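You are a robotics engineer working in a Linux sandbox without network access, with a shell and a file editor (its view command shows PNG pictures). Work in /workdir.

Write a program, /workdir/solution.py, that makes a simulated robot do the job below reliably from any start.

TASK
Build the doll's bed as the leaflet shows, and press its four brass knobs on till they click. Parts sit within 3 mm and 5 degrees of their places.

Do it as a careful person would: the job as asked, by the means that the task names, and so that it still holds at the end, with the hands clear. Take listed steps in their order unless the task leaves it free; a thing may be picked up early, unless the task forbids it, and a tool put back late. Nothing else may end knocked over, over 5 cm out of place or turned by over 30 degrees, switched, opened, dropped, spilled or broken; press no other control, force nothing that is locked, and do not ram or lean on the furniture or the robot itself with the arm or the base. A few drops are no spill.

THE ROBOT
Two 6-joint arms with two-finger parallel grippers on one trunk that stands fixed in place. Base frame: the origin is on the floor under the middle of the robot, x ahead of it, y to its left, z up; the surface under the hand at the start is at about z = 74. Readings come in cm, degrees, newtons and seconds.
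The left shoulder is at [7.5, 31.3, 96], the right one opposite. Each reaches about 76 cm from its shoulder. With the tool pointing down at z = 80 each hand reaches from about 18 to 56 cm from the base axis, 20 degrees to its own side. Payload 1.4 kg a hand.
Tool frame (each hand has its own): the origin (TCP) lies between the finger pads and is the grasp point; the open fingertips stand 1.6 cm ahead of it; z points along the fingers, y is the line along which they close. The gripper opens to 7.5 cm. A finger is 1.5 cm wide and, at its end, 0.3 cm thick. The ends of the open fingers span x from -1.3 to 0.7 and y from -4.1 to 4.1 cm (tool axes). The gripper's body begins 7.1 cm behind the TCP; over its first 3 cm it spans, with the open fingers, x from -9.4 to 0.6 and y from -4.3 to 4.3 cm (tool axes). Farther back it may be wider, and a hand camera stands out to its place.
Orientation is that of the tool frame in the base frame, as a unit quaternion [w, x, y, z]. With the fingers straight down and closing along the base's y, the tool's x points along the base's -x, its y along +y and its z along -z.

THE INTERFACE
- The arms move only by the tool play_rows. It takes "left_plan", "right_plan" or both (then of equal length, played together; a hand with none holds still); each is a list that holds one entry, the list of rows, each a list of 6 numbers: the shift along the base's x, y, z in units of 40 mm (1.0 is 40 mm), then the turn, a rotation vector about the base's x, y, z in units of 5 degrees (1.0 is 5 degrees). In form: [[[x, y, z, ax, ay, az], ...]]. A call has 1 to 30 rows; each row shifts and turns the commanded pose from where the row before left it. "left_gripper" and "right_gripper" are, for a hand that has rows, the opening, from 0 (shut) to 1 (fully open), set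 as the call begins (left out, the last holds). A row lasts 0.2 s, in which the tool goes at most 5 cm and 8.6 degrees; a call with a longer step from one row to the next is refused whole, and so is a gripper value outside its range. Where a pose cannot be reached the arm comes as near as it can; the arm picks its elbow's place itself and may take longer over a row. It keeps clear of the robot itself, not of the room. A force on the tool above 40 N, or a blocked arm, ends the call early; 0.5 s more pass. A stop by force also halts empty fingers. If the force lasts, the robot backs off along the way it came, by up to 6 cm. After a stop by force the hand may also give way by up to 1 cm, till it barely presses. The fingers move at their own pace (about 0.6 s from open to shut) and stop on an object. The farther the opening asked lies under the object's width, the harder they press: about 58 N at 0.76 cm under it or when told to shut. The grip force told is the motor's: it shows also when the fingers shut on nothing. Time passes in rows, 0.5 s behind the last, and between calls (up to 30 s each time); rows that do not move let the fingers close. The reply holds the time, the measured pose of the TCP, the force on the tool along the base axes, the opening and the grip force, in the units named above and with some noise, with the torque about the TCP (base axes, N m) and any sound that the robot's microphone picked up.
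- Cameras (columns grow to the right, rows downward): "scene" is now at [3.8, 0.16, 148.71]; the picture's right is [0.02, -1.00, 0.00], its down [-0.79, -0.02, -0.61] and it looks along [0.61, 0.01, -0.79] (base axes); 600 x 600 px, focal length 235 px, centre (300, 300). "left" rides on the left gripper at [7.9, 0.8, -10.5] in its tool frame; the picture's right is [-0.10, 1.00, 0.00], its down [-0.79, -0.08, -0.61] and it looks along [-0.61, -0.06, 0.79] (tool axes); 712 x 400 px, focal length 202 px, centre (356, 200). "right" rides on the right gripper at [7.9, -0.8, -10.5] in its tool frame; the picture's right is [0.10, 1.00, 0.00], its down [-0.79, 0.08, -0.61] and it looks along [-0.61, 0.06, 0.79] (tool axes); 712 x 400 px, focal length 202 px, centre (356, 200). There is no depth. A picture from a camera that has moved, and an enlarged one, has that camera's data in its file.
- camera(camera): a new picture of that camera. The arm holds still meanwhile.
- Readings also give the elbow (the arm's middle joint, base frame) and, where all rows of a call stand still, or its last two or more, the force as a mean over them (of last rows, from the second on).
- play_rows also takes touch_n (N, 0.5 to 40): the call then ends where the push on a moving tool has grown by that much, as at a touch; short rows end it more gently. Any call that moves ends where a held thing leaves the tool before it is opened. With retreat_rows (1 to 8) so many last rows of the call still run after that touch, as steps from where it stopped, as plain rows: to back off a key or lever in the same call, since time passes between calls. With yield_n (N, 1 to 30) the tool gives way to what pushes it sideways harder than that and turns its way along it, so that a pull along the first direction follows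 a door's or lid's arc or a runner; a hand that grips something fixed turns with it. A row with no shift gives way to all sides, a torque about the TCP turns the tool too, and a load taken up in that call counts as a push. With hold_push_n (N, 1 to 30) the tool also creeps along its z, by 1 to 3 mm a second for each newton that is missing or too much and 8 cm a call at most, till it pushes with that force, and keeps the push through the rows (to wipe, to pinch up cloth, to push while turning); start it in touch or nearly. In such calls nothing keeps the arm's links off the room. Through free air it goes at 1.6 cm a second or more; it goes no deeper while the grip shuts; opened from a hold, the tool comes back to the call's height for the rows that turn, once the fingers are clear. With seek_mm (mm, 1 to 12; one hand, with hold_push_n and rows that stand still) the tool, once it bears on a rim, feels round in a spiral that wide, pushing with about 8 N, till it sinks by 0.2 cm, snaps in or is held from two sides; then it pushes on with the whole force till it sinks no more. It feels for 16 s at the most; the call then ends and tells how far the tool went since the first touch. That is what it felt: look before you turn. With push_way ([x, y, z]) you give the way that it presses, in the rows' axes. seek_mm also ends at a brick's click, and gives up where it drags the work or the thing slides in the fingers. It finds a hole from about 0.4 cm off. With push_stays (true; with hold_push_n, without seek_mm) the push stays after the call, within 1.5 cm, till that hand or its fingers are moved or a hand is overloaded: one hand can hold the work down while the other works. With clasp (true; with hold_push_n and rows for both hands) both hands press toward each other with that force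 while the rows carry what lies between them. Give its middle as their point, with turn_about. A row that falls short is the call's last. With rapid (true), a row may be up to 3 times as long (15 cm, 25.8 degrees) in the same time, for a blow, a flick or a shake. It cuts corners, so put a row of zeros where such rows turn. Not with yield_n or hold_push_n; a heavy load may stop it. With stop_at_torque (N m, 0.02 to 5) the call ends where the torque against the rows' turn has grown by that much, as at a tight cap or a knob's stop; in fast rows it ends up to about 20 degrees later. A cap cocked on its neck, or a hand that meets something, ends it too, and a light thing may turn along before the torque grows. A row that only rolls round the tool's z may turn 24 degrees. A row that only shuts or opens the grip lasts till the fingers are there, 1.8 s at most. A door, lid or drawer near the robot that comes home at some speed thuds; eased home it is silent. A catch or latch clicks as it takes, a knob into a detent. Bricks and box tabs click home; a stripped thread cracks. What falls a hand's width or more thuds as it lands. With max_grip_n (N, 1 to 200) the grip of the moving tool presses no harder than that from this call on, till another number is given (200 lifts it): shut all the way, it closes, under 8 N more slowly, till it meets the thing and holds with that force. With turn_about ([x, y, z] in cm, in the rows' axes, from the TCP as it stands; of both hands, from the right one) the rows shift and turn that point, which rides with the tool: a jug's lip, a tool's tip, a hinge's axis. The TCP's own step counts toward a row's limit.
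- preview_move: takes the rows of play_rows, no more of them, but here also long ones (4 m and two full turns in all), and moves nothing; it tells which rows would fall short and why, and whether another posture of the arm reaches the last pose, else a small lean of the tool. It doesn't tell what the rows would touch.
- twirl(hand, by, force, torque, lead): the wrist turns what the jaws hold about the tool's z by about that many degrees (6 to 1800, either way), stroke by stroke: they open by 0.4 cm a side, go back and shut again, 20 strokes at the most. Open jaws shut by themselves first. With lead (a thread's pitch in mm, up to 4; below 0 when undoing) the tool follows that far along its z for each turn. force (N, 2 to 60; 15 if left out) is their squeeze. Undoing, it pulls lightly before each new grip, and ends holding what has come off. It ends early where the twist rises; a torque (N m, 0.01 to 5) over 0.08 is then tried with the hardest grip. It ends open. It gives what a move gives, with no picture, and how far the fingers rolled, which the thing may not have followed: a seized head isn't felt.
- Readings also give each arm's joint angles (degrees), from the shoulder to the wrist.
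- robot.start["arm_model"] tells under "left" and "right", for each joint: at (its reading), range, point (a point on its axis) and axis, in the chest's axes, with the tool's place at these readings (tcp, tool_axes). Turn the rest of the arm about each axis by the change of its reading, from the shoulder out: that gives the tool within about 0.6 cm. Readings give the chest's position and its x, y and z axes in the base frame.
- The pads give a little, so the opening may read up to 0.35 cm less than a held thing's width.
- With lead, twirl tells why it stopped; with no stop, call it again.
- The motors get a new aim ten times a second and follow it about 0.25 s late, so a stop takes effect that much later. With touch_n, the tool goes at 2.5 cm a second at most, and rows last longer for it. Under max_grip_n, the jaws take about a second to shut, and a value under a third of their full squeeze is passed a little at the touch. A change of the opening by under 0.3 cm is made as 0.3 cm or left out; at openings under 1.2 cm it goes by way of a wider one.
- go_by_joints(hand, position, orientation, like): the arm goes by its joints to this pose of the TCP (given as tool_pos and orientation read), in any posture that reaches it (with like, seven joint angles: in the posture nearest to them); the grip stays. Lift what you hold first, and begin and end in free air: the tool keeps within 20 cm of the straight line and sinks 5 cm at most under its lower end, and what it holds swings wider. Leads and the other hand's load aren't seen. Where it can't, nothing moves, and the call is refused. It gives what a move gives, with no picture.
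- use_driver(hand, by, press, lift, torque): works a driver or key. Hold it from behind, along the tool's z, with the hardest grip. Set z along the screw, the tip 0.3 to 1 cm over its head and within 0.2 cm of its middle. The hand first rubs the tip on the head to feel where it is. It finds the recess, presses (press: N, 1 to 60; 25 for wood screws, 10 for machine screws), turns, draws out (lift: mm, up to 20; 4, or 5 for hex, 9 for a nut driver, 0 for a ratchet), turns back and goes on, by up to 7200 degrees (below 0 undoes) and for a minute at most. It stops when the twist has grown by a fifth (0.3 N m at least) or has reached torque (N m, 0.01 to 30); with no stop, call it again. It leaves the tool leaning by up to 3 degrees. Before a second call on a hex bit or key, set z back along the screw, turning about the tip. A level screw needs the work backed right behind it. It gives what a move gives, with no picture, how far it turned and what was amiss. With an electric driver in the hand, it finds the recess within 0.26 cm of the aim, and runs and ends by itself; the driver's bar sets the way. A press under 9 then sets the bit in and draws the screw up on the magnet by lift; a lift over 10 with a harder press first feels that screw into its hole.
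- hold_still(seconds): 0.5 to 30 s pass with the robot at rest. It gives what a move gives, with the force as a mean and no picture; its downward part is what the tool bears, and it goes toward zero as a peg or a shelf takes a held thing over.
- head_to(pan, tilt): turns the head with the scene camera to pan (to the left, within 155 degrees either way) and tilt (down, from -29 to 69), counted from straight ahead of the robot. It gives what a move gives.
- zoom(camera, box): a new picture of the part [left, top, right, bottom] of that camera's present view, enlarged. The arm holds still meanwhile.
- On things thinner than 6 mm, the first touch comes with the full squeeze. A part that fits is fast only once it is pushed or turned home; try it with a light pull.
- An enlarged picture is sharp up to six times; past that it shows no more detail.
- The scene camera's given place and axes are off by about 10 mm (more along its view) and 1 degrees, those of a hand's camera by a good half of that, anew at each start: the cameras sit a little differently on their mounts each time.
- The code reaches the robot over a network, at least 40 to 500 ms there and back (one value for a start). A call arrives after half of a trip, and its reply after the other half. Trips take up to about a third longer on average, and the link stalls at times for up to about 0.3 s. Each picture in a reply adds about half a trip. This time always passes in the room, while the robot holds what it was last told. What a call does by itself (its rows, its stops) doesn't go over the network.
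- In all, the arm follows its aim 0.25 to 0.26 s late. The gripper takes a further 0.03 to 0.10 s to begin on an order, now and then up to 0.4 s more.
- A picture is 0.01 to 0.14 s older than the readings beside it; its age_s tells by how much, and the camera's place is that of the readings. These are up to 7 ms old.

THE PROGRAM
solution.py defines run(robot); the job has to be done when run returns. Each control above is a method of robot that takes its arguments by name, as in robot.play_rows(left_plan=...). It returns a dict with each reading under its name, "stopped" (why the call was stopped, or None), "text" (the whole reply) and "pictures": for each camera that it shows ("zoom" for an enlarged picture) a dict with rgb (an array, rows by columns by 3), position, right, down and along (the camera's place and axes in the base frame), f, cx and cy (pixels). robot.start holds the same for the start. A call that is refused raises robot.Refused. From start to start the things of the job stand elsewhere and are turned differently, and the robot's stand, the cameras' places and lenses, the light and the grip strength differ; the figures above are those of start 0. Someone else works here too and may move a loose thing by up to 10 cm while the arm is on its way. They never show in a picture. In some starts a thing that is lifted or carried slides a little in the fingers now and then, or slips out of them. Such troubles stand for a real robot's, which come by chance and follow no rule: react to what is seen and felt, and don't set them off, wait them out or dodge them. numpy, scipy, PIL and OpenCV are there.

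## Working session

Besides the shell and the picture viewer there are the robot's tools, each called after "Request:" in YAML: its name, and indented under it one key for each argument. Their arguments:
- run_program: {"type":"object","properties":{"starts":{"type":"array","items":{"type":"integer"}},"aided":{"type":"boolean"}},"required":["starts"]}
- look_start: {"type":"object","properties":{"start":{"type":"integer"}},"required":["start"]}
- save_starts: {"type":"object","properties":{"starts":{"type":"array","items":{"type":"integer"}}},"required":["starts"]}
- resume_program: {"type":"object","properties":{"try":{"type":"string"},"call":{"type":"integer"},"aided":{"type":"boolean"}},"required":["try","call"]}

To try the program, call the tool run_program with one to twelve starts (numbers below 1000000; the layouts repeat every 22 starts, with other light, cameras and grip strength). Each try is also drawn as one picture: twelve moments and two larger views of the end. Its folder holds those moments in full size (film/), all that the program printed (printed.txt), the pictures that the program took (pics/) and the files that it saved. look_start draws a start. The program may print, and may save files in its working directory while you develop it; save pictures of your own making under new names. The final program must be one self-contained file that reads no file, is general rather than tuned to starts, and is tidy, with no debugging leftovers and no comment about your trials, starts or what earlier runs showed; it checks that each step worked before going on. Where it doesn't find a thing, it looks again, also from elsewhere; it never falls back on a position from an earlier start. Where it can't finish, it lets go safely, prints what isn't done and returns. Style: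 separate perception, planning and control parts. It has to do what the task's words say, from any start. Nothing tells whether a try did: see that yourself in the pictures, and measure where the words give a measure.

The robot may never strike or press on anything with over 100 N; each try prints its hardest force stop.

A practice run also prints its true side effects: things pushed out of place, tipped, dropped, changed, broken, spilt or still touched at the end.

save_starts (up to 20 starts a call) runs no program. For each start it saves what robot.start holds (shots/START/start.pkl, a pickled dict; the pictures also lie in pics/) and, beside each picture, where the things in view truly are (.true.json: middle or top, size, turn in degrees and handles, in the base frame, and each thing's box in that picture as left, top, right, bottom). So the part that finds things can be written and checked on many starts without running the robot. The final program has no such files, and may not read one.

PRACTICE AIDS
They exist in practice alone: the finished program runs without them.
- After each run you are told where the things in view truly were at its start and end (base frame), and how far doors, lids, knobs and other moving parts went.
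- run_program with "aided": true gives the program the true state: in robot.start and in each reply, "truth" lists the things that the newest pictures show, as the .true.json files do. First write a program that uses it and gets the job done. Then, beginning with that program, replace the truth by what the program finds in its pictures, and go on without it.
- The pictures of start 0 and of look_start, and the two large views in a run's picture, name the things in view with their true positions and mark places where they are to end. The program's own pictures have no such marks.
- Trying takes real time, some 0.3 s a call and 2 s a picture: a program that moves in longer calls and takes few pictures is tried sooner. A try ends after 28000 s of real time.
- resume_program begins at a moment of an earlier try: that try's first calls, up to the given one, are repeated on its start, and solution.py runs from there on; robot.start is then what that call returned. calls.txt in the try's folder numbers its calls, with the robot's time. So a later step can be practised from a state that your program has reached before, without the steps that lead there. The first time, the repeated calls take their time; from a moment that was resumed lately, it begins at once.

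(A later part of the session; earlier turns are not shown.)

```bash
cd /workdir; cat src/c_fit.py src/d_find.py
```

```text
# ======================================================================================
# Perception: fitting models to the edges in pictures
# ======================================================================================

class View:
    """A picture with the frame of its camera (x right, y down, z along)."""

    BINS = 8
    BLOOM = 0.7  # pixels by which the bright side of an edge grows, for its slope in the log picture

    def __init__(self, picture, camera):
        self.rgb = np.ascontiguousarray(picture["rgb"])
        self.camera = camera
        self.f = float(picture["f"])
        self.centre = np.array([picture["cx"], picture["cy"]], float) - 0.5
        self.size = np.array(self.rgb.shape[1::-1])
        self.log = np.log(self.rgb.astype(np.float32) + 24)
        self.smooth = cv2.GaussianBlur(self.log, (0, 0), 0.9)
        self._edge_maps, self._blurred = {}, {}

    def project(self, points):
        """Pixels and depths of points."""
        local = self.camera.pose.inv(points)
        depth = local[..., 2]
        return self.centre + self.f * local[..., :2] / np.maximum(depth, 0.1)[..., None], depth

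    def shows(self, points, border=2):
        pixels, depth = self.project(points)
        return (depth > 1) & np.all((pixels > border) & (pixels < self.size - 1 - border), -1)

    def rays(self, pixels):
        flat = (np.asarray(pixels, float) - self.centre) / self.f
        return np.concatenate([flat, np.ones_like(flat[..., :1])], -1) @ self.camera.pose.R.T

    def on_level(self, pixels, z):
        rays, eye = self.rays(pixels), self.camera.pose.p
        return eye + rays * ((z - eye[2]) / rays[..., 2:])

    def blurred(self, sigma):
        if sigma not in self._blurred:
            self._blurred[sigma] = cv2.GaussianBlur(self.log, (0, 0), sigma)
        return self._blurred[sigma]

    def outside(self, bodies):
        """The bodies, less the camera's own housing."""
        return [b for b in bodies if not (b.solid is CAMERA_MOUNT and b.parent is self.camera.parent)]

    def cover(self, bodies):
        """Mask of the pixels that these bodies take up."""
        mask = np.zeros(self.rgb.shape[:2], np.uint8)
        for body in self.outside(bodies):
            for low, high in body.solid.bulk:
                corners = body.pose(box(*np.c_[low, high].ravel()))
                depth = self.project(corners)[1] - 1
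                a, b = np.nonzero((depth[:, None] > 0) & (depth <= 0))
                cuts = corners[a] + (corners[b] - corners[a]) * (depth[a] / (depth[a] - depth[b]))[:, None]
                if depth.max() > 0:
                    pixels = self.project(np.vstack([corners[depth > 0], cuts]))[0]
                    cv2.fillConvexPoly(mask, cv2.convexHull(pixels.astype(np.int32)), 1)
        return mask

    def edge_map(self, shrink):
        """Edge strength for each direction of the normal, in a shrunken picture."""
        if shrink not in self._edge_maps:
            small = cv2.resize(self.smooth, None, fx=1 / shrink, fy=1 / shrink,
                               interpolation=cv2.INTER_AREA)
            gx, gy = (cv2.Sobel(small, cv2.CV_32F, a, 1 - a, scale=1 / 8) for a in (1, 0))
            total = np.ones((1, 3), np.float32)
            xx, yy, xy = (cv2.transform(a * b, total) for a, b in ((gx, gx), (gy, gy), (gx, gy)))
            power = np.sqrt(xx + yy) + 1e-6
            strength = power / (power + 0.09)
            c, s = (xx - yy) / power ** 2, 2 * xy / power ** 2
            maps = []
            for angle in np.arange(self.BINS) * 2 * np.pi / self.BINS:
                match = np.maximum(c * np.float32(np.cos(angle)) + s * np.float32(np.sin(angle)), 0)
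                maps.append(np.pad(cv2.GaussianBlur(strength * match ** 2, (0, 0), 0.8), 1))
            self._edge_maps[shrink] = np.array(maps)
        return self._edge_maps[shrink]

    def edges_across(self, pixels, normals, reach, keep=4):
        """Offsets and strengths of the clearest edges along each normal."""
        step = max(1.0, reach / 14)
        along = np.arange(-np.ceil(reach / step) - 2, np.ceil(reach / step) + 3) * step
        tangents = normals[:, ::-1] * (1, -1)
        image = self.smooth if step < 1.5 else self.blurred(round(step) * 0.6)
        profile = 0
        for side in (-2.0, 0.0, 2.0):
            grid = (pixels + side * tangents)[:, None] + along[:, None] * normals[:, None]
            profile = profile + cv2.remap(image, grid.astype(np.float32), None, cv2.INTER_LINEAR,
                                          borderMode=cv2.BORDER_REPLICATE) / 3
        rise = (profile[:, 2:] - profile[:, :-2]) / 2
        slope = np.linalg.norm(rise, axis=2)
        before, here, after = slope[:, :-2], slope[:, 1:-1], slope[:, 2:]
        peaks = np.where((here >= before) & (here > after), here, 0)
        fine = 0.5 * (before - after) / np.minimum(before - 2 * here + after, -1e-9)
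        best = np.argsort(-peaks, axis=1)[:, :keep]
        bloom = self.BLOOM * rise[:, 1:-1].mean(2)
        offsets = np.take_along_axis(along[2:-2] + step * (np.clip(fine, -1, 1) + bloom), best, 1)
        peaks = np.take_along_axis(peaks, best, 1) ** 2
        return offsets, peaks / (peaks + 0.05 ** 2)


class Outline:
    """Points on the edges of one body that one view shows."""

    def __init__(self, view, body, others, spacing):
        self.view, self.body = view, body
        solid, pose, eye = body.solid, body.pose, view.camera.pose.p
        sight = pose.inv(eye) - solid.points
        face_a, face_b = (np.sum(sight * n, 1) > 0 for n in (solid.normals_a, solid.normals_b))
        index = np.flatnonzero((face_a ^ face_b) | (solid.sharp & face_a))
        index = index[view.shows(pose(solid.points[index]), 3)]
        self.points, self.tangents, self.lines = (a[index] for a in (solid.points, solid.tangents, solid.lines))
        pixels, normals, length = self.image()
        direction = np.round(np.arctan2(normals[:, 1], normals[:, 0]) / np.pi * 6) % 6
        cell = np.floor(pixels / spacing)
        key = ((cell[:, 0] * 1000 + cell[:, 1]) * 6 + direction) * 64 + self.lines % 64
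        index = np.unique(key, return_index=True)[1]
        index = index[length[index] > 0.2]
        for other in others:
            if len(index):
                into = other.pose.inv
                grow = -0.015 if other is body else other.solid.veil
                index = index[~other.solid.hides((into @ pose)(self.points[index]), into(eye), grow)]
        self.points, self.tangents, self.lines = (a[index] for a in (self.points, self.tangents, self.lines))

    def image(self):
        """Pixels, unit normals in the picture, and foreshortening of the edge points."""
        pose = self.body.pose
        pixels, depth = self.view.project(pose(self.points))
        way = self.view.project(pose(self.points + 0.01 * self.tangents))[0] - pixels
        length = np.linalg.norm(way, axis=1) * depth / (0.01 * self.view.f)
        return pixels, unit(way)[:, ::-1] * (1, -1), length

    def motion(self, free):
        """Pixel motion of each point for a unit step of each unknown."""
        points, camera = self.body.pose(self.points), self.view.camera.pose
        local = camera.inv(points)
        columns = []
        for frame, basis in free.items():
            sign = self.body.rides_on(frame) - self.view.camera.rides_on(frame)
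            axes = np.eye(3) if frame.parent is None else frame.parent.pose.R
            shift, turn = (axes @ basis[:3]).T, (axes @ basis[3:]).T
            columns.append(sign * (shift + cross(turn[None], (points - frame.pose.p)[:, None])))
        move = np.concatenate(columns, 1) @ camera.R
        flat = local[:, None, :2] / local[:, None, 2:]
        return (move[..., :2] - flat * move[..., 2:]) * (self.view.f / local[:, 2, None, None])


def freedom(shift, turn):
    """Independent uncertainties of a pose: cm along, and degrees about, its parent's axes."""
    basis = np.diag(np.r_[np.broadcast_to(shift, 3), np.radians(np.broadcast_to(turn, 3))])
    return basis[:, basis.any(0)]


def on_table(shift, turn):
    return freedom((shift, shift, 0), (0, 0, turn))


class Fit:
    """Moves frames, each within its uncertainty, till the bodies' edges meet the pictures'."""

    POINT_ERROR, LINE_ERROR = 0.6, 0.3  # pixels
    MODEL_ERROR, MISMATCH = 0.02, 0.035

    def __init__(self, views, bodies, free, screens=(), spacing=9):
        self.views, self.bodies, self.free, self.spacing = views, list(bodies), free, spacing
        self.screens = self.bodies + [s for s in screens if s not in self.bodies]
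        self.start = {frame: frame.local for frame in free}
        ends = np.cumsum([basis.shape[1] for basis in free.values()])
        self.slots = {f: slice(e - b.shape[1], e) for (f, b), e in zip(free.items(), ends)}
        self.x = np.zeros(ends[-1])
        self.covariance = np.eye(ends[-1])
        self.support = {}

    def set(self, x):
        self.x = x
        for frame, basis in self.free.items():
            twist, start = basis @ x[self.slots[frame]], self.start[frame]
            frame.local = Pose(start.p + twist[:3], rot_vec(twist[3:]) @ start.R)

    def search_for(self, frame, bodies, views=None):
        """Coarse search for one of the frames alone, by some of the bodies."""
        frame.local = self.start[frame]
        alone = Fit(views or self.views, bodies, {frame: self.free[frame]}, self.screens, self.spacing)
        alone.search(tries=300 * len(alone.x))
        self.x[self.slots[frame]] = alone.x

    def undo(self):
        self.set(np.zeros_like(self.x))

    def outlines(self, spacing):
        centres = np.array([s.pose(s.solid.centre) for s in self.screens])
        radii = np.array([s.solid.radius + s.solid.veil for s in self.screens])
        found = []
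        for view in self.views:
            rays = centres - view.camera.pose.p
            away = np.linalg.norm(rays, axis=1)
            spread = np.where(away > radii, np.arcsin(np.minimum(radii / away, 1)), np.pi)
            frame = unit(view.rays([(0, 0), view.size / 2, view.size]))
            field = np.arccos(frame @ frame[1] - 1e-9).max()
            for i, body in enumerate(self.bodies):
                if np.arccos(unit(rays[i]) @ frame[1] * 0.999999) < field + spread[i]:
                    apart = np.arccos(unit(rays) @ unit(rays[i]) * 0.999999)
                    before = (apart < spread + spread[i]) & (away - radii < away[i] + radii[i])
                    others = view.outside(self.screens[k] for k in np.flatnonzero(before))
                    found.append(Outline(view, body, others, spacing))
        return [outline for outline in found if len(outline.points) > 2]

    def search(self, tries=2500, most=260):
        """Coarse search for the best overlay within the uncertainties; returns its score."""
        random = np.random.default_rng(0)
        outlines = self.outlines(self.spacing)
        if not outlines:
            return 0.0
        sets = []
        for outline in outlines:
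            pixels, normals, _ = outline.image()
            pick = random.permutation(len(pixels))[:max(25, most // len(outlines))]
            angle = np.arctan2(normals[pick, 1], normals[pick, 0])
            bins = np.round(angle / np.pi * View.BINS).astype(int) % View.BINS
            sets.append((outline.view, pixels[pick], bins, outline.motion(self.free)[pick]))
        count = sum(len(pixels) for _, pixels, _, _ in sets)
        spread = sum(np.einsum("nka,nla->kl", m, m) for *_, m in sets) / count
        power, axes = np.linalg.eigh(spread)
        reach = np.sqrt(np.maximum(power, 1e-9))
        blur = max(1.5, reach.max() / 3.5)
        steps = (random.normal(size=(tries, len(reach))) * 1.2 * reach / np.hypot(reach, blur)) @ axes.T
        while True:
            score = -0.004 * np.sum((self.x + steps) ** 2, 1)
            for view, pixels, bins, motion in sets:
                own = np.sqrt(np.mean(np.sum(motion ** 2, (1, 2))) / reach.dot(reach))
                shrink = int(2 ** np.clip(np.round(np.log2(blur * own / 1.3 + 1e-9)), 0, 4))
                maps = view.edge_map(shrink)
                spots = [np.clip((pixels[:, a] + steps @ motion[..., a].T + 0.5) / shrink + 1,
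                                 0, maps.shape[2 - a] - 1).astype(np.int32) for a in (0, 1)]
                score = score + maps[bins, spots[1], spots[0]].sum(1) / count
            order = np.argsort(-score)
            if blur <= 1.5:
                self.set(self.x + steps[order[0]])
                return float(score[order[0]])
            wander = np.minimum(1.0 * blur / reach, 0.8)
            blur = max(1.5, blur / 1.6)
            parents = steps[order[(random.random(tries // 2) ** 2 * tries / 25).astype(int)]]
            steps = np.vstack([steps[order[:20]],
                               parents + (random.normal(size=parents.shape) * wander) @ axes.T])

    def _measure(self, outlines, reach):
        """For all edge points: their motion, the edges near them, their lines, and pixels to the cm."""
        parts, lines = [], 0
        for outline in outlines:
            pixels, normals, _ = outline.image()
            scale = outline.view.f / outline.view.project(outline.body.pose(outline.points))[1]
            own = np.unique(outline.lines, return_inverse=True)[1]
            within = max(reach, 2.5 * np.hypot(0.6, self.MISMATCH * np.median(scale)))
            parts.append((np.einsum("nka,na->nk", outline.motion(self.free), normals),
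                          *outline.view.edges_across(pixels, normals, within), own + lines, scale))
            lines += own.max() + 1
        return [np.concatenate(part) for part in zip(*parts)]

    def _solve(self, rows, offsets, like, lines, scale):
        """The least-squares step and its normal matrix; the points of a line share one error."""
        share = like.sum(1) + 1e-9
        rows = np.c_[rows, np.sum(like * offsets, 1) / share]
        weight = share / self.POINT_ERROR ** 2
        common = np.hypot(self.LINE_ERROR, self.MODEL_ERROR * scale)
        by_line = sparse.csr_matrix((weight * common, (lines, np.arange(len(lines)))))
        sums = by_line @ rows
        normal = rows.T @ (rows * weight[:, None]) - sums.T @ (sums / (1 + by_line @ common)[:, None])
        pull, normal = normal[:-1, -1] - self.x, normal[:-1, :-1] + np.eye(len(self.x))
        return np.linalg.solve(normal, pull), normal

    def refine(self, reaches=(8, 4)):
        """Least squares on the nearest edges; `support` then tells how well each body fits."""
        self.support = {}
        for reach in reaches:
            outlines = self.outlines(self.spacing)
            if not outlines:
                return self
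            rows, offsets, strength, lines, scale = self._measure(outlines, reach)
            step, blur = np.zeros_like(self.x), np.hypot(0.6, self.MISMATCH * scale)[:, None]
            for width in np.geomspace(reach / 2, reach / 8, 6):
                miss = offsets - (rows @ step)[:, None]
                like = strength * np.exp(-0.5 * miss ** 2 / (width ** 2 + blur ** 2))
                like /= like.sum(1, keepdims=True) + 0.25
                step, normal = self._solve(rows, offsets, like, lines, scale)
            self.set(self.x + step)
        self.covariance = np.linalg.inv(normal)
        hits = np.split(like.sum(1) / 0.8, np.cumsum([len(o.points) for o in outlines])[:-1])
        for outline, hit in zip(outlines, hits):
            self.support.setdefault(outline.body, []).extend(hit)
        return self

    def quality(self, body=None):
        """Share of a body's edge points (or of all) that lie on an edge in the pictures."""
        hits = [h for b, own in self.support.items() if body in (None, b) for h in own]
        return float(np.sum(hits) / (len(hits) + 4))

    def seen(self, body):
        return len(self.support.get(body, ()))


# ======================================================================================
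# Perception: finding the board and the loose parts
# ======================================================================================

def camera_pose(picture):
    u, _, vt = np.linalg.svd(np.c_[picture["right"], picture["down"], picture["along"]])
    return Pose(picture["position"], u @ vt)


def ramp(value, low, high):
    return np.clip((value - low) / (high - low), 0, 1)


def green_view(picture, camera):
    """A view that shows only what is green."""
    red, green, blue = np.moveaxis(View(picture, camera).smooth, 2, 0)
    shade = 60 + 120 * ramp(green - red, -0.08, 0.04) * (green > blue - 0.1)
    return View({**picture, "rgb": np.dstack([shade] * 3).astype(np.uint8)}, camera)


def guess_board(green, level):
    """Where a rectangle of the board's size covers the most green."""
    xs, ys = np.arange(10, 105, 0.5), np.arange(-95, 95, 0.5)
    grid = np.stack(np.broadcast_arrays(xs[:, None], ys, level), -1)
    felt = cv2.remap(green.rgb[..., 0], green.project(grid)[0].astype(np.float32), None, cv2.INTER_LINEAR)
    felt = ramp(felt.astype(np.float32), 60, 180)
    span = np.arange(-52, 52.1, 0.5)
    offsets = np.stack(np.broadcast_arrays(span[:, None], span, 0), -1)
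    guesses = []
    for yaw in np.arange(-30, 30.1, 1.5):
        outside = np.max(np.abs(offsets @ rot(EZ, yaw))[..., :2] - BOARD_HALF, -1)
        kernel = (outside < 0) - 2.0 * ((outside > 0) & (outside < 3))
        score = cv2.filter2D(felt, -1, kernel, borderType=cv2.BORDER_CONSTANT)
        i, j = np.unravel_index(score.argmax(), score.shape)
        guesses.append((score[i, j], flat_pose(xs[i], ys[j], level, yaw)))
    return max(guesses, key=first)[1]


def mosaic(pictures, camera):
    """One view made of enlargements of the same camera, the first of them at the back."""
    f = max(picture["f"] for picture in pictures[1:])
    spans = [(np.array([(0, 0), picture["rgb"].shape[1::-1]]) - (picture["cx"], picture["cy"]))
             * f / picture["f"] for picture in pictures]
    low, high = np.min(spans[1:], (0, 1)), np.max(spans[1:], (0, 1))
    size = np.ceil(high - low).astype(int)
    rgb = np.zeros((size[1], size[0], 3), np.uint8)
    for picture, span in zip(pictures, spans):
        scale = f / picture["f"]
        warp = np.c_[scale * np.eye(2), span[0] - low + (scale - 1) / 2]
        cv2.warpAffine(picture["rgb"], warp, tuple(size), rgb, cv2.INTER_LINEAR, cv2.BORDER_TRANSPARENT)
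    return View({"rgb": rgb, "f": f, "cx": -low[0], "cy": -low[1]}, camera)


class Part(Frame):
    """A thing of the job, with the uncertainty of its pose in its parent's axes."""

    def __init__(self, kind, pose):
        super().__init__(pose, None, SOLIDS[kind])
        self.kind, self.family, self.slot = kind, family(kind), None
        self.doubt = on_table(0.1, 0.6)

    @property
    def middle(self):
        return self.pose(self.solid.centre)

    def corners(self, margin=0.0):
        return self.pose(self.solid.box(margin))


def floor_at(board, x, y):
    """Height of what lies under places: the felt, or the table beside it."""
    local = board.pose.inv(np.stack(np.broadcast_arrays(x, y, 0.0), -1))
    return board.pose.p[2] - BOARD_THICK * np.any(np.abs(local[..., :2]) > BOARD_HALF, -1)


def looseness(kind, pose, board):
    """How a resting part may differ from a rough guess; on the board's edge it may tilt."""
    solid = SOLIDS[kind]
    askew = np.ptp(floor_at(board, *pose(solid.box())[:, :2].T)) > 0
    if kind == "knob":
        tilt = 12 if askew or pose.tilt > 120 else 3
        return freedom((0.4, 0.4, 0.3 * askew), (tilt, tilt, 15))
    turn = np.radians(45 / solid.radius)
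    askew = askew and kind in ("slat", "rail")
    along = np.diag([1.1, 0.5, 0.4 * askew, 0.05 * askew, 0.6 * turn * askew, turn])
    return np.kron(np.eye(2), rot(EZ, pose.yaw)) @ along[:, along.any(0)]


class Finder:
    """Finds parts in one view: by colour and contrast first, then by fitting their edges."""

    NEUTRAL = 0.4
    SURE = 0.66

    def __init__(self, view, board, known, felt):
        self.view, self.board, self.known = view, board, list(known)
        self.colour = view.blurred(1.5)
        self.hidden = view.cover(self.known)
        red, green, blue = np.moveaxis(self.colour - felt.astype(np.float32), 2, 0)
        warm, yellow = red - green, green - blue
        self.materials = {"wood": ramp(warm, 0.16, 0.28) * ramp(warm, 0.85, 0.7),
                          "paint": ramp(green, 0.1, 0.35) * ramp(warm, 0.36, 0.27),
                          "heart": cv2.dilate(ramp(warm, 0.6, 0.8), np.ones((7, 7))),
                          "brass": ramp(yellow - 0.6 * warm, 0.08, 0.28) * ramp(warm, 0.1, 0.2)}

    def _at(self, image, points):
        pixels, depth = self.view.project(points)
        u, v = (np.clip(pixels[..., a] + 0.5, 0, self.view.size[a] - 1).astype(int) for a in (0, 1))
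        inside = (depth > 1) & (u > 0) & (v > 0) & (u < self.view.size[0] - 1) & (v < self.view.size[1] - 1)
        return image[v, u], inside & (self.hidden[v, u] == 0)

    def _rest(self, kind, R, x, y):
        in_holder = family(kind) == "panel" and R[2, 2] > 0.7
        return resting(kind, R, x, y, floor_at(self.board, x, y) + HOLDER_FLOOR * in_holder)

    @staticmethod
    def _probes(kind):
        """Points in a part, each with its material, and the line and girth that it has there."""
        if kind == "knob":
            return [(np.zeros(3), "brass", axis, np.full(3, 0.75))
                    for axis in (EX, EY, unit(EX + EY), unit(EX - EY))]
        if family(kind) == "panel":
            shoulder, _, tip = PANELS[kind]
            return [(EZ * (tip + 1.7), "heart", None, None)] + [
                (np.array([x, 0, z]), "paint", None, None)
                for x in (-6.5, 6.5, -3, 3) for z in (shoulder - 0.6, shoulder - 2)]
        probes = []
        for low, high in SOLIDS[kind].bulk:
            half, axis = (high - low) / 2, np.eye(3)[np.argmax(high - low)]
            for share in (0, -0.85, 0.85, -0.45, 0.45) if half.max() > 3 else ():
                probes.append(((low + high) / 2 + share * half * axis, "paint" if kind == "slat" else "wood",
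                               axis, half * (1 - axis)))
        return sorted(probes, key=lambda probe: abs(probe[0][0]))

    def proposals(self, kind, roll, places):
        """Poses of a part that lies in this way over one of the places, the likeliest first."""
        solid, probes = SOLIDS[kind], self._probes(kind)
        period = 360 if family(kind) in ("end", "panel") and roll else 180
        yaws = np.linspace(0, period, 1 if kind == "knob" else int(solid.high[0] * period / 32), endpoint=False)
        R = spin(2, yaws) @ rot(EX, roll)
        lying = self._rest(kind, rot(EX, roll), *self.board.pose.p[:2])
        height = lying(solid.centre)[2] - self.board.pose.p[2]
        middles = np.c_[places, floor_at(self.board, *places.T) + height]
        if roll == 0 or period == 180:
            like, shown = self._at(self.materials[probes[0][1]], middles + R[0] @ (probes[0][0] - solid.centre))
            middles = middles[(like > 0.3) | ~shown & self.view.shows(middles)]
        spot, turn = np.mgrid[:len(middles), :len(yaws)].reshape(2, -1)
        score = np.zeros(len(spot))
        for k, (point, material, axis, girth) in enumerate(probes):
            inner = middles[spot] + (R @ (point - solid.centre))[turn]
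            like, shown = self._at(self.materials[material], inner)
            if axis is not None:
                across = unit(cross((R @ axis)[turn], inner - self.view.camera.pose.p))
                reach = np.abs(np.einsum("na,nab->nb", across, R[turn])) @ girth + 0.7
                colour, stands_out = self._at(self.colour, inner)[0], 0
                for side in (-1, 1):
                    beside, free = self._at(self.colour, inner + side * across * reach[:, None])
                    contrast = ramp(np.linalg.norm(beside - colour, axis=1), 0.08, 0.4)
                    stands_out = stands_out + np.where(free, contrast, 0.7) / 2
                like = like * stands_out ** 2
            score += np.where(shown, like, self.NEUTRAL)
            keep = score > 0.07 + 0.38 * k
            spot, turn, score = spot[keep], turn[keep], score[keep]
        if kind in ("slat", "rail"):
            for beyond in (-1.2, -2.4, 1.2, 2.4):
                ends = middles[spot] + R[turn, :, 0] * (np.sign(beyond) * solid.high[0] + beyond)
                like, shown = self._at(self.materials[probes[0][1]], ends)
                score -= np.where(shown, like, self.NEUTRAL) * 0.25
        while len(score):
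            best = np.argmax(score)
            yield self._rest(kind, R[turn[best]], *middles[spot[best], :2])
            near = np.linalg.norm(middles[spot] - middles[spot[best]], axis=1) < 2.0
            keep = ~(near & (np.abs(wrap(yaws[turn] - yaws[turn[best]], period)) < 15))
            spot, turn, score = spot[keep], turn[keep], score[keep]

    def overlap(self, pose):
        """How well a knob's outline covers the brass about it."""
        pieces = [self.view.project(pose(piece))[0] for piece in SOLIDS["knob"].pieces]
        reach = 2.1 * self.view.f / self.view.project(pose.p)[1]
        corner, scale = self.view.project(pose.p)[0] - reach, 24 / reach
        warp = np.c_[scale * np.eye(2), -scale * corner]
        brass, hidden = (cv2.warpAffine(image, warp, (48, 48)) for image in (self.materials["brass"], self.hidden))
        brass = ndimage.binary_fill_holes(cv2.morphologyEx(brass, cv2.MORPH_CLOSE, np.ones((5, 5))) > 0.4)
        drawn = np.zeros((48, 48), np.uint8)
        for pixels in pieces:
            cv2.fillConvexPoly(drawn, cv2.convexHull(((pixels - corner) * scale * 16).astype(np.int32)), 1, shift=4)
        drawn, seen = drawn > 0, hidden == 0
        return np.sum(drawn & brass & seen) / (np.sum((drawn | brass) & seen) + 10)

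    def weigh(self, kind, pose, search=True):
        """Fits a part from a rough guess; returns its merit and its pose."""
        body = Frame(pose, None, SOLIDS[kind])
        fit = Fit([self.view], [body], {body: looseness(kind, pose, self.board)}, self.known,
                  4 if kind == "knob" else 8)
        if search:
            fit.search(tries=700, most=120)
        fit.refine((5, 3) if search else (6, 3))
        merit = fit.quality() - 0.004 * fit.x @ fit.x
        return (0.35 * merit + 0.65 * self.overlap(body.pose) if kind == "knob" else merit), body.pose

    def identify(self, kind, pose):
        """Tries each way in which the part could lie at about this pose; returns the best."""
        x, y, _ = middle = pose(SOLIDS[kind].centre)
        if kind in ("slat", "rail"):
            guesses = [self._rest(kind, rot(EZ, pose.yaw) @ rot(EX, roll), x, y) for roll in ROLLS[kind]]
            return max((self.weigh(kind, guess) for guess in guesses), key=first)
        if kind != "knob":
            return self.weigh(kind, pose)
        middle = self._brass_middle(middle)
        guesses = []
        for roll, step in zip(ROLLS[kind], (20, 360, 120)):
            for yaw in range(0, 360, step):
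                guess = self._rest(kind, rot(EZ, yaw) @ rot(EX, roll), x, y)
                spot = self.view.on_level(middle, guess(KNOB_BULK)[2])
                guesses.append(guess.shifted(spot - guess(KNOB_BULK)))
        guesses.sort(key=lambda guess: -self.overlap(guess))
        return max((self.weigh(kind, guess, False) for guess in guesses[:8]), key=first)

    def _brass_middle(self, point):
        """The pixel in the middle of the patch of brass near a point."""
        pixel, depth = self.view.project(point)
        disc = np.mgrid[-10:11, -10:11].reshape(2, -1).T / 10
        disc = disc[np.sum(disc ** 2, 1) <= 1] * 2.0 * self.view.f / depth
        for _ in range(3):
            brass = cv2.remap(self.materials["brass"], (pixel + disc)[None].astype(np.float32), None,
                              cv2.INTER_LINEAR)[0]
            pixel = pixel + brass @ disc / (brass.sum() + 1)
        return pixel

    def collides(self, kind, pose):
        """Whether a part at this pose would share its room with a known one."""
        balls = SOLIDS[kind].balls
        return any(np.mean(box_gaps(pose(balls[:, :3]), [other]) < 0.3 * balls[:, 3]) > 0.2
                   for other in self.known if isinstance(other, Part))

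    def find(self, kind, count, places, rolls=None, patience=6):
        """Up to `count` parts of a kind over the places; they join the known bodies."""
        found = []
        for roll in rolls or ROLLS[family(kind)][:1]:
            misses = 0
            for pose in self.proposals(kind, roll, places):
                if len(found) == count or misses > patience:
                    break
                if self.collides(kind, pose):
                    continue
                merit, pose = self.identify(kind, pose) if kind == "knob" else self.weigh(kind, pose)
                if merit > 0.35 and kind in ("slat", "rail"):
                    merit, pose = max((merit, pose), self.identify(kind, pose), key=first)
                if merit > self.SURE and not self.collides(kind, pose):
                    found.append(Part(kind, pose))
                    self.known.append(found[-1])
                    self.hidden |= self.view.cover(found[-1:])
                else:
                    misses += 1
        return found


def felt_colour(view, board):
    """The felt's log colour in a view, by which the other colours are judged."""
    spots = board.pose(np.mgrid[-16:17:2, -42:43:2, 0:1].reshape(3, -1).T)
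    u, v = view.project(spots[view.shows(spots)])[0].astype(int).T
    colours = view.blurred(1.5)[v, u]
    return np.median(colours[np.argsort(colours[:, 0] - colours[:, 1])[:len(colours) // 2 + 1]], 0)
```

```bash
cd /workdir; cat src/a_geometry.py | sed -n 1,140p; grep -n "^def \|^class \|    def " src/a_geometry.py src/b_robot.py | sed -n 1,200p; cat dev/harness.py
```

```text
"""Builds the doll's bed: two ends, two rails, five slats, two heart panels, four knobs.

Lengths are in cm and angles in degrees unless a name says otherwise.
Sections: geometry, models, perception, planning, control, the job.
"""
import collections
import itertools

import cv2
import numpy as np
from scipy import ndimage, sparse
from scipy.spatial import ConvexHull
from scipy.spatial.transform import Rotation

cv2.setNumThreads(1)

# ======================================================================================
# Geometry
# ======================================================================================

EX, EY, EZ = np.eye(3)


def unit(v):
    v = np.asarray(v, float)
    return v / np.maximum(np.linalg.norm(v, axis=-1, keepdims=True), 1e-12)


def norm(v):
    return float(np.linalg.norm(v))


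def cross(a, b):
    return a[..., [1, 2, 0]] * b[..., [2, 0, 1]] - a[..., [2, 0, 1]] * b[..., [1, 2, 0]]


def rot(axis, degrees):
    """Rotation matrix about a unit axis."""
    x, y, z = axis
    c, s = np.cos(np.radians(degrees)), np.sin(np.radians(degrees))
    k = 1 - c
    return np.array([[c + x * x * k, x * y * k - z * s, x * z * k + y * s],
                     [y * x * k + z * s, c + y * y * k, y * z * k - x * s],
                     [z * x * k - y * s, z * y * k + x * s, c + z * z * k]])


def rot_vec(radians):
    return rot(unit(radians), np.degrees(norm(radians)))


def swing(a, b):
    """The least rotation that takes one unit vector to another."""
    axis = cross(a, b)
    return rot(unit(axis), np.degrees(np.arctan2(norm(axis), a @ b)))


def turn_of(matrix):
    """Rotation vector (radians) of a rotation matrix."""
    return Rotation.from_matrix(matrix).as_rotvec()


def first(pair):
    return pair[0]


def wrap(degrees, period=360.0):
    return (degrees + period / 2) % period - period / 2


class Pose:
    """A rigid transform; `a @ b` chains two, calling one maps points."""

    def __init__(self, p=(0, 0, 0), R=None):
        self.p = np.array(p, float)
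        self.R = np.eye(3) if R is None else np.array(R, float)

    def __matmul__(self, other):
        return Pose(self.p + self.R @ other.p, self.R @ other.R)

    def __call__(self, points):
        return np.asarray(points, float) @ self.R.T + self.p

    @property
    def inv(self):
        return Pose(-self.R.T @ self.p, self.R.T)

    @property
    def yaw(self):
        return float(np.degrees(np.arctan2(self.R[1, 0], self.R[0, 0])))

    @property
    def tilt(self):
        return float(np.degrees(np.arccos(np.clip(self.R[2, 2], -1, 1))))

    def shifted(self, shift):
        return Pose(self.p + shift, self.R)

    def turned(self, R, about):
        return Pose(about + R @ (self.p - about), R @ self.R)

    def twist_to(self, other):
        """Shift and turn (radians) that lead to another pose."""
        return np.r_[other.p - self.p, turn_of(other.R @ self.R.T)]

    def gap_to(self, other):
        """Distance and angle to another pose."""
        twist = self.twist_to(other)
        return norm(twist[:3]), float(np.degrees(norm(twist[3:])))

    def toward(self, other, share):
        R = rot_vec(share * turn_of(other.R @ self.R.T)) @ self.R
        return Pose(self.p + share * (other.p - self.p), R)


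def flat_pose(x, y, z, yaw):
    return Pose((x, y, z), rot(EZ, yaw))


def box(x0, x1, y0, y1, z0, z1):
    return np.array(list(itertools.product((x0, x1), (y0, y1), (z0, z1))), float)


def prism(outline, axis, low, high):
    """Corners of a convex outline drawn out along one axis."""
    outline = np.array(outline, float)
    return np.vstack([np.insert(outline, axis, level, axis=1) for level in (low, high)])


def lathe(profile, sides=24):
    """Corners of a convex (radius, height) profile turned about z."""
    angle = np.arange(sides) * 2 * np.pi / sides
    return np.array([(r * np.cos(a), r * np.sin(a), z) for r, z in profile for a in angle])


def mirrored(pieces, axis=0):
    sign = np.where(np.arange(3) == axis, -1, 1)
    return list(pieces) + [piece * sign for piece in pieces]


class Solid:
src/a_geometry.py:24:def unit(v):
src/a_geometry.py:29:def norm(v):
src/a_geometry.py:33:def cross(a, b):
src/a_geometry.py:37:def rot(axis, degrees):
src/a_geometry.py:47:def rot_vec(radians):
src/a_geometry.py:51:def swing(a, b):
src/a_geometry.py:57:def turn_of(matrix):
src/a_geometry.py:62:def first(pair):
src/a_geometry.py:66:def wrap(degrees, period=360.0):
src/a_geometry.py:70:class Pose:
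src/a_geometry.py:73:    def __init__(self, p=(0, 0, 0), R=None):
src/a_geometry.py:77:    def __matmul__(self, other):
src/a_geometry.py:80:    def __call__(self, points):
src/a_geometry.py:84:    def inv(self):
src/a_geometry.py:88:    def yaw(self):
src/a_geometry.py:92:    def tilt(self):
src/a_geometry.py:95:    def shifted(self, shift):
src/a_geometry.py:98:    def turned(self, R, about):
src/a_geometry.py:101:    def twist_to(self, other):
src/a_geometry.py:105:    def gap_to(self, other):
src/a_geometry.py:110:    def toward(self, other, share):
src/a_geometry.py:115:def flat_pose(x, y, z, yaw):
src/a_geometry.py:119:def box(x0, x1, y0, y1, z0, z1):
src/a_geometry.py:123:def prism(outline, axis, low, high):
src/a_geometry.py:129:def lathe(profile, sides=24):
src/a_geometry.py:135:def mirrored(pieces, axis=0):
src/a_geometry.py:140:class Solid:
src/a_geometry.py:147:    def __init__(self, pieces, lines=(), bulk=None, spacing=0.08, sharp=30.0, veil=0.0):
src/a_geometry.py:172:    def _fill(low, high):
src/a_geometry.py:180:    def _sample(a, b, normal_a, normal_b, spacing):
src/a_geometry.py:185:    def _hull_edges(self, hull, spacing):
src/a_geometry.py:193:    def _creases(self, edges):
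src/a_geometry.py:209:    def box(self, margin=0.0):
src/a_geometry.py:212:    def depth(self, points):
src/a_geometry.py:217:    def hides(self, points, eye, grow=-0.015):
src/a_geometry.py:235:class Frame:
src/a_geometry.py:238:    def __init__(self, local, parent=None, solid=None):
src/a_geometry.py:242:    def pose(self):
src/a_geometry.py:245:    def place(self, pose, parent=None):
src/a_geometry.py:249:    def rides_on(self, frame):
src/a_geometry.py:253:def box_gaps(points, bodies):
src/b_robot.py:15:def finger_solid(side):
src/b_robot.py:22:def screen(*boxes):
src/b_robot.py:36:def beads(start, end, radius, count):
src/b_robot.py:40:def finger_balls():
src/b_robot.py:61:def gripper_balls(opening):
src/b_robot.py:66:def spin(axis, degrees):
src/b_robot.py:75:class Linkage:
src/b_robot.py:84:    def __init__(self, model, chest):
src/b_robot.py:92:    def from_reading(self, angles):
src/b_robot.py:95:    def chain(self, q):
src/b_robot.py:105:    def pose(self, q):
src/b_robot.py:109:    def jacobian(self, q):
src/b_robot.py:115:    def levers(self, q):
src/b_robot.py:123:    def solve(self, p, R):
src/b_robot.py:141:    def room(self, q):
src/b_robot.py:146:class Calibration:
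src/b_robot.py:158:    def __init__(self, linkage):
src/b_robot.py:164:    def _kept(self, q):
src/b_robot.py:167:    def error(self, q):
src/b_robot.py:174:    def shift(self):
src/b_robot.py:177:    def chain(self, q):
src/b_robot.py:181:    def pose(self, q):
src/b_robot.py:185:    def solve(self, p, R):
src/b_robot.py:190:    def _predict(self, q):
src/b_robot.py:199:    def doubt(self, q):
src/b_robot.py:204:    def learn(self, q, pose, covariance):

class Stop(BaseException): pass
H=dict(n=0,pics=0,depth=0,t0=time.time(),limit=1e9,job=None,fits=0)
def log(*a):
    j=H['job']; t=j.world.link.readings['time'] if j else 0
    H['log'].write(f"{H['n']:4d} {t:6.1f} "+' '*H['depth']+' '.join(f'{x:.2f}' if isinstance(x,float) else str(x) for x in a)+'\n'); H['log'].flush()
def rec(**k): pickle.dump(dict(n=H['n'],**k),H['rec']); H['rec'].flush()
def fp(p): return f'({p.p[0]:.2f},{p.p[1]:.2f},{p.p[2]:.2f} y{p.yaw:.1f} t{p.tilt:.1f})'
def hook(cls,name,before=None,after=None):
    old=getattr(cls,name)
    def new(self,*a,**k):
        c=before(self,*a,**k) if before else None
        H['depth']+=1
        try: r=old(self,*a,**k)
        finally: H['depth']-=1
        if after: after(self,c,r,*a,**k)
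        return r
    setattr(cls,name,new)
def install():
    np.set_printoptions(precision=2,suppress=True,linewidth=250)
    H['log']=open('log.txt','w'); H['rec']=open('rec.pkl','wb')
    def call_b(s,name,**k):
        if s.readings['time']>H['limit'] or os.path.exists('/workdir/dev/STOP'): raise Stop()
    def call_a(s,c,r,name,**k):
        H['n']+=1
        odd=[l for l in r['text'].split('\n') if not l.startswith(('time','left_','right_','chest','head pan','left joints','right joints','stops so far')) and l.strip()]
        if name in('camera','zoom'):
            for p in r['pictures'].values(): p['rgb']=np.ascontiguousarray(p['rgb']); H.setdefault('ids',{})[id(p['rgb'])]=(H['pics'],{q:v for q,v in p.items() if q!='rgb'}); H['pics']+=1
            odd=[l for l in odd if 'ound' in l or 'hear' in l]
        if odd or r['stopped']: log('!!',name,r['stopped'],' | '.join(odd)[:300])
    hook(Link,'call',call_b,call_a)
    def fol_a(s,c,r,path,*a,**k):
        rec(t='move',side=s.side,q0=c[0],lead=c[1],goal=path[-1],prev=path[-3:],rows=len(path),q=s.q,F=s.reading('contact_force'),T=s.reading('wrist_torque'))
        log('mv',s.side[0],len(path),'d',path[-1]-c[0],'e',s.q-path[-1])
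    hook(Drive,'follow',lambda s,*a,**k:(s.q,dict(zip((1,-1),s.leads(a[0][-1])))),fol_a)
    hook(Drive,'grip',None,lambda s,c,r,o:log('grip',float(o),'->',s.reading('width')))
    def tag(f):
        W=H['job'].world
        return 'bed' if f is W.bed else W.parts.index(f) if f in W.parts else None
    def vtag(v):
        W=H['job'].world; cams={id(W.scene):'scene',**{id(a.camera):a.side for a in W.arms}}
        return (cams[id(v.camera)],*H['ids'].get(id(v.rgb),(None,None)))
    def fit_b(s,views,suspects=None):
        s.update(); return snap(H['job']),{f:f.pose for f in [*(suspects or {}),*[a.tool for a in s.arms if any(v.camera is a.camera for v in views)]]},{tag(f):b for f,b in (suspects or {}).items()},list(s.parts),time.process_time(),{f:f.local for f in suspects or {}}
    def fit_a(s,c,r,views,suspects=None):
        rec(t='fit',k=H['fits'],before=c[0],after=snap(H['job']),views=[vtag(v) for v in views],arm=vtag(views[0])[0],suspects=c[2]); 
        o=f"FIT#{H['fits']} v{len(views)} q{r.quality():.2f}"; H['fits']+=1
        for f,p in c[1].items():
            g=c[5][f].gap_to(f.local) if f in c[5] else p.gap_to(f.pose)
            o+=f" | {getattr(f,'kind','bed' if f is s.bed else 'tool')} {g[0]:.2f},{g[1]:.1f}"+(f" q{r.quality(f):.2f}/{r.seen(f)} {fp(f.pose)}" if f.solid else '')
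        poor=[f'{p.kind}{fp(p.pose)}q{r.quality(p):.2f}/{r.seen(p)}' for p in s.parts if r.seen(p)>=10 and r.quality(p)<.4]; S=H['job'].planner.slots
        if s.bed in (suspects or {}) and S[0].part: o+=' | T'+fp(S[0].part.pose)+(f' S{S[1].pose.inv(S[1].part.pose.p)[:2]} {wrap(S[1].part.pose.yaw-S[0].part.pose.yaw,180):.1f}' if S[1].part else '')
        log(o,('POOR '+str(poor)) if poor else '',f'{time.process_time()-c[4]:.1f}s')
    hook(World,'forget',lambda s,p:log('FORGET',p.kind,fp(p.pose)))
    hook(World,'survey',lambda s:log('SURVEY'))
    hook(Planner,'lookout',None,lambda s,c,r,*a:log('lookout',r))
    def play_a(s,c,r,aims,opening=None):
        if H.get('pressing') and opening is None and len(aims)<=3 and not H.get('infollow'): log('bear lead',s.aim-s.q,'dq',s.q-H['pressing'][0],'F',s.reading('contact_force'),r)
    hook(Drive,'play',None,play_a)
    hook(Drive,'bearing_down',lambda s,q,n:(H.update(pressing=[q]),log('newtons',n)))
    hook(Drive,'grip',lambda s,o:H.update(pressing=None))
    hook(World,'fit',fit_b,fit_a)
    def truth(kind=None):
        T=H['job'].world.link.readings.get('truth') or []; T=T['things'] if isinstance(T,dict) else T
        return T
    def near_truth(part):
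        T=[t for t in truth() if part.family in t['name']]
        if not T: return ''
        t=min(T,key=lambda t:norm(np.array(t['centre'])-part.middle)); return f"T{t['centre']} y{t['yaw']} t{t['tilt']} d{np.array(t['centre'])-part.middle}"
    H['near_truth']=near_truth
    def insp_a(s,c,r,part,arm):
        g=c.gap_to(nearest_twin(part.kind,part.pose,c)); log('inspect',r,part.kind,fp(part.pose),f'moved {g[0]:.2f},{g[1]:.0f}',near_truth(part)); rec(t='inspect',after=snap(H['job']),pics=H['pics'])
    hook(World,'inspect',lambda s,part,arm:part.pose,insp_a)
    hook(World,'confirm',None,lambda s,c,r,part,slot,arm:log('CONFIRM',r,slot.name,fp(part.pose),'slot',fp(slot.pose),near_truth(part)))
    hook(World,'find_missing',lambda s,*a,**k:list(s.parts),lambda s,c,r,*a,**k:len(c)!=len(s.parts) and log('found',[p.kind+fp(p.pose) for p in s.parts if p not in c]))
    hook(Hand,'steer',lambda s,b,g,k,above=0.,**kw:log('steer',s._miss(b,g,k,above)[1].round(1)),lambda s,c,r,b,g,k,above=0.,**kw:r and log('steered',r,s._miss(b,g,k,above)[1].round(1)))
    def study_a(s,c,r,slot):
        p=s.load; G=[s._gate(slot,k) for k in range(len(slot.gates))]; log('study off',*[((joint_points(p.kind,p.pose)-joint_points(p.kind,g))@g.R).ravel() for g in G],near_truth(p),*[near_truth(u.part) for u in slot.supports])
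    hook(Hand,'_study',None,study_a)
    hook(Hand,'_enter',None,lambda s,c,r,*a:log('ENTER',r))
    hook(Hand,'_roomiest',None,lambda s,c,r,*a:log('room',float(r[0]),float(r[1])))
    for n in('fill','square','press','take_stock'): hook(Job,n,lambda s,*a,n=n:(rec(t='step',state=snap(s)),log('----',n,*[x.name for x in a])))
    hook(Job,'move',lambda s,c,slot:log('MOVE',c.part.kind,fp(c.part.pose),'->',slot.name if c.settled is None else 'park',fp(c.release),c.arm.side,f'cost {c.cost:.1f} rough {c.grasp.rough} lean {np.degrees(np.arccos(-c.pick.R[2,2])):.0f}'))
    hook(Hand,'press',lambda s,c:log('PRESS',fp(c.part.pose),c.arm.side,f'lean {np.degrees(np.arccos(-c.pick.R[2,2])):.0f}'),lambda s,c,r,*a:log('PRESSED',s.world.link.clicks))
    hook(Hand,'square',lambda s,c,slot:log('SQUARE',c.part.kind,c.arm.side,float(skew(slot))))
    oi=Setback.__init__
    def init(s,*a): oi(s,*a); log('SETBACK',*a)
    Setback.__init__=init
    globals()['print']=lambda *a:None
def layout_of(st):
    best=[]
    for k in range(20):
        d=json.load(open('/workdir/dev/layouts.json'))[str(k)]; best.append((norm(np.array(d)-np.r_[st['left_tool_pos'],st['right_tool_pos'],st['head pan, tilt']]),k))
    return min(best)
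def run(robot):
    import builtins
    install(); cfg=json.load(open('/workdir/dev/cfg.json')); H['limit']=cfg.get('limit',1e9); out=''
    try:
        if cfg.get('resume'):
            d,n=cfg['resume']; d='/workdir/runs/'+d; st=pickle.load(open(d+'/start.pkl','rb')); now=dict(robot.start)
            job=Job(FakeRobot(st)); job.world.link.robot=robot; H['job']=job; H['n']=n
            restore(job,[r for r in records(d) if r['t']=='step' and r['n']==n][-1]['state']); job.prepare=lambda:None
        else:
            st=dict(robot.start); job=H['job']=Job(robot)
        pickle.dump(st,open('start.pkl','wb')); H['layout']=layout_of(st)[1]; log('cwd',os.getcwd(),layout_of(st))
        out=experiment(job,cfg)
    except Stop: out='stopped'
    except Exception: log(traceback.format_exc()); out=traceback.format_exc()[-200:]
    rec(t='end',state=snap(H['job'])); log('END',out)
    builtins.print(out,f"calls {H['n']} pics {H['pics']} real {time.time()-H['t0']:.0f} cpu {time.process_time():.0f}")
def experiment(job,cfg):
    Job.SETBACKS=cfg.get('setbacks',Job.SETBACKS)
    job.build(); job.withdraw(); return f'undone {job.undone()[:2]}'
```

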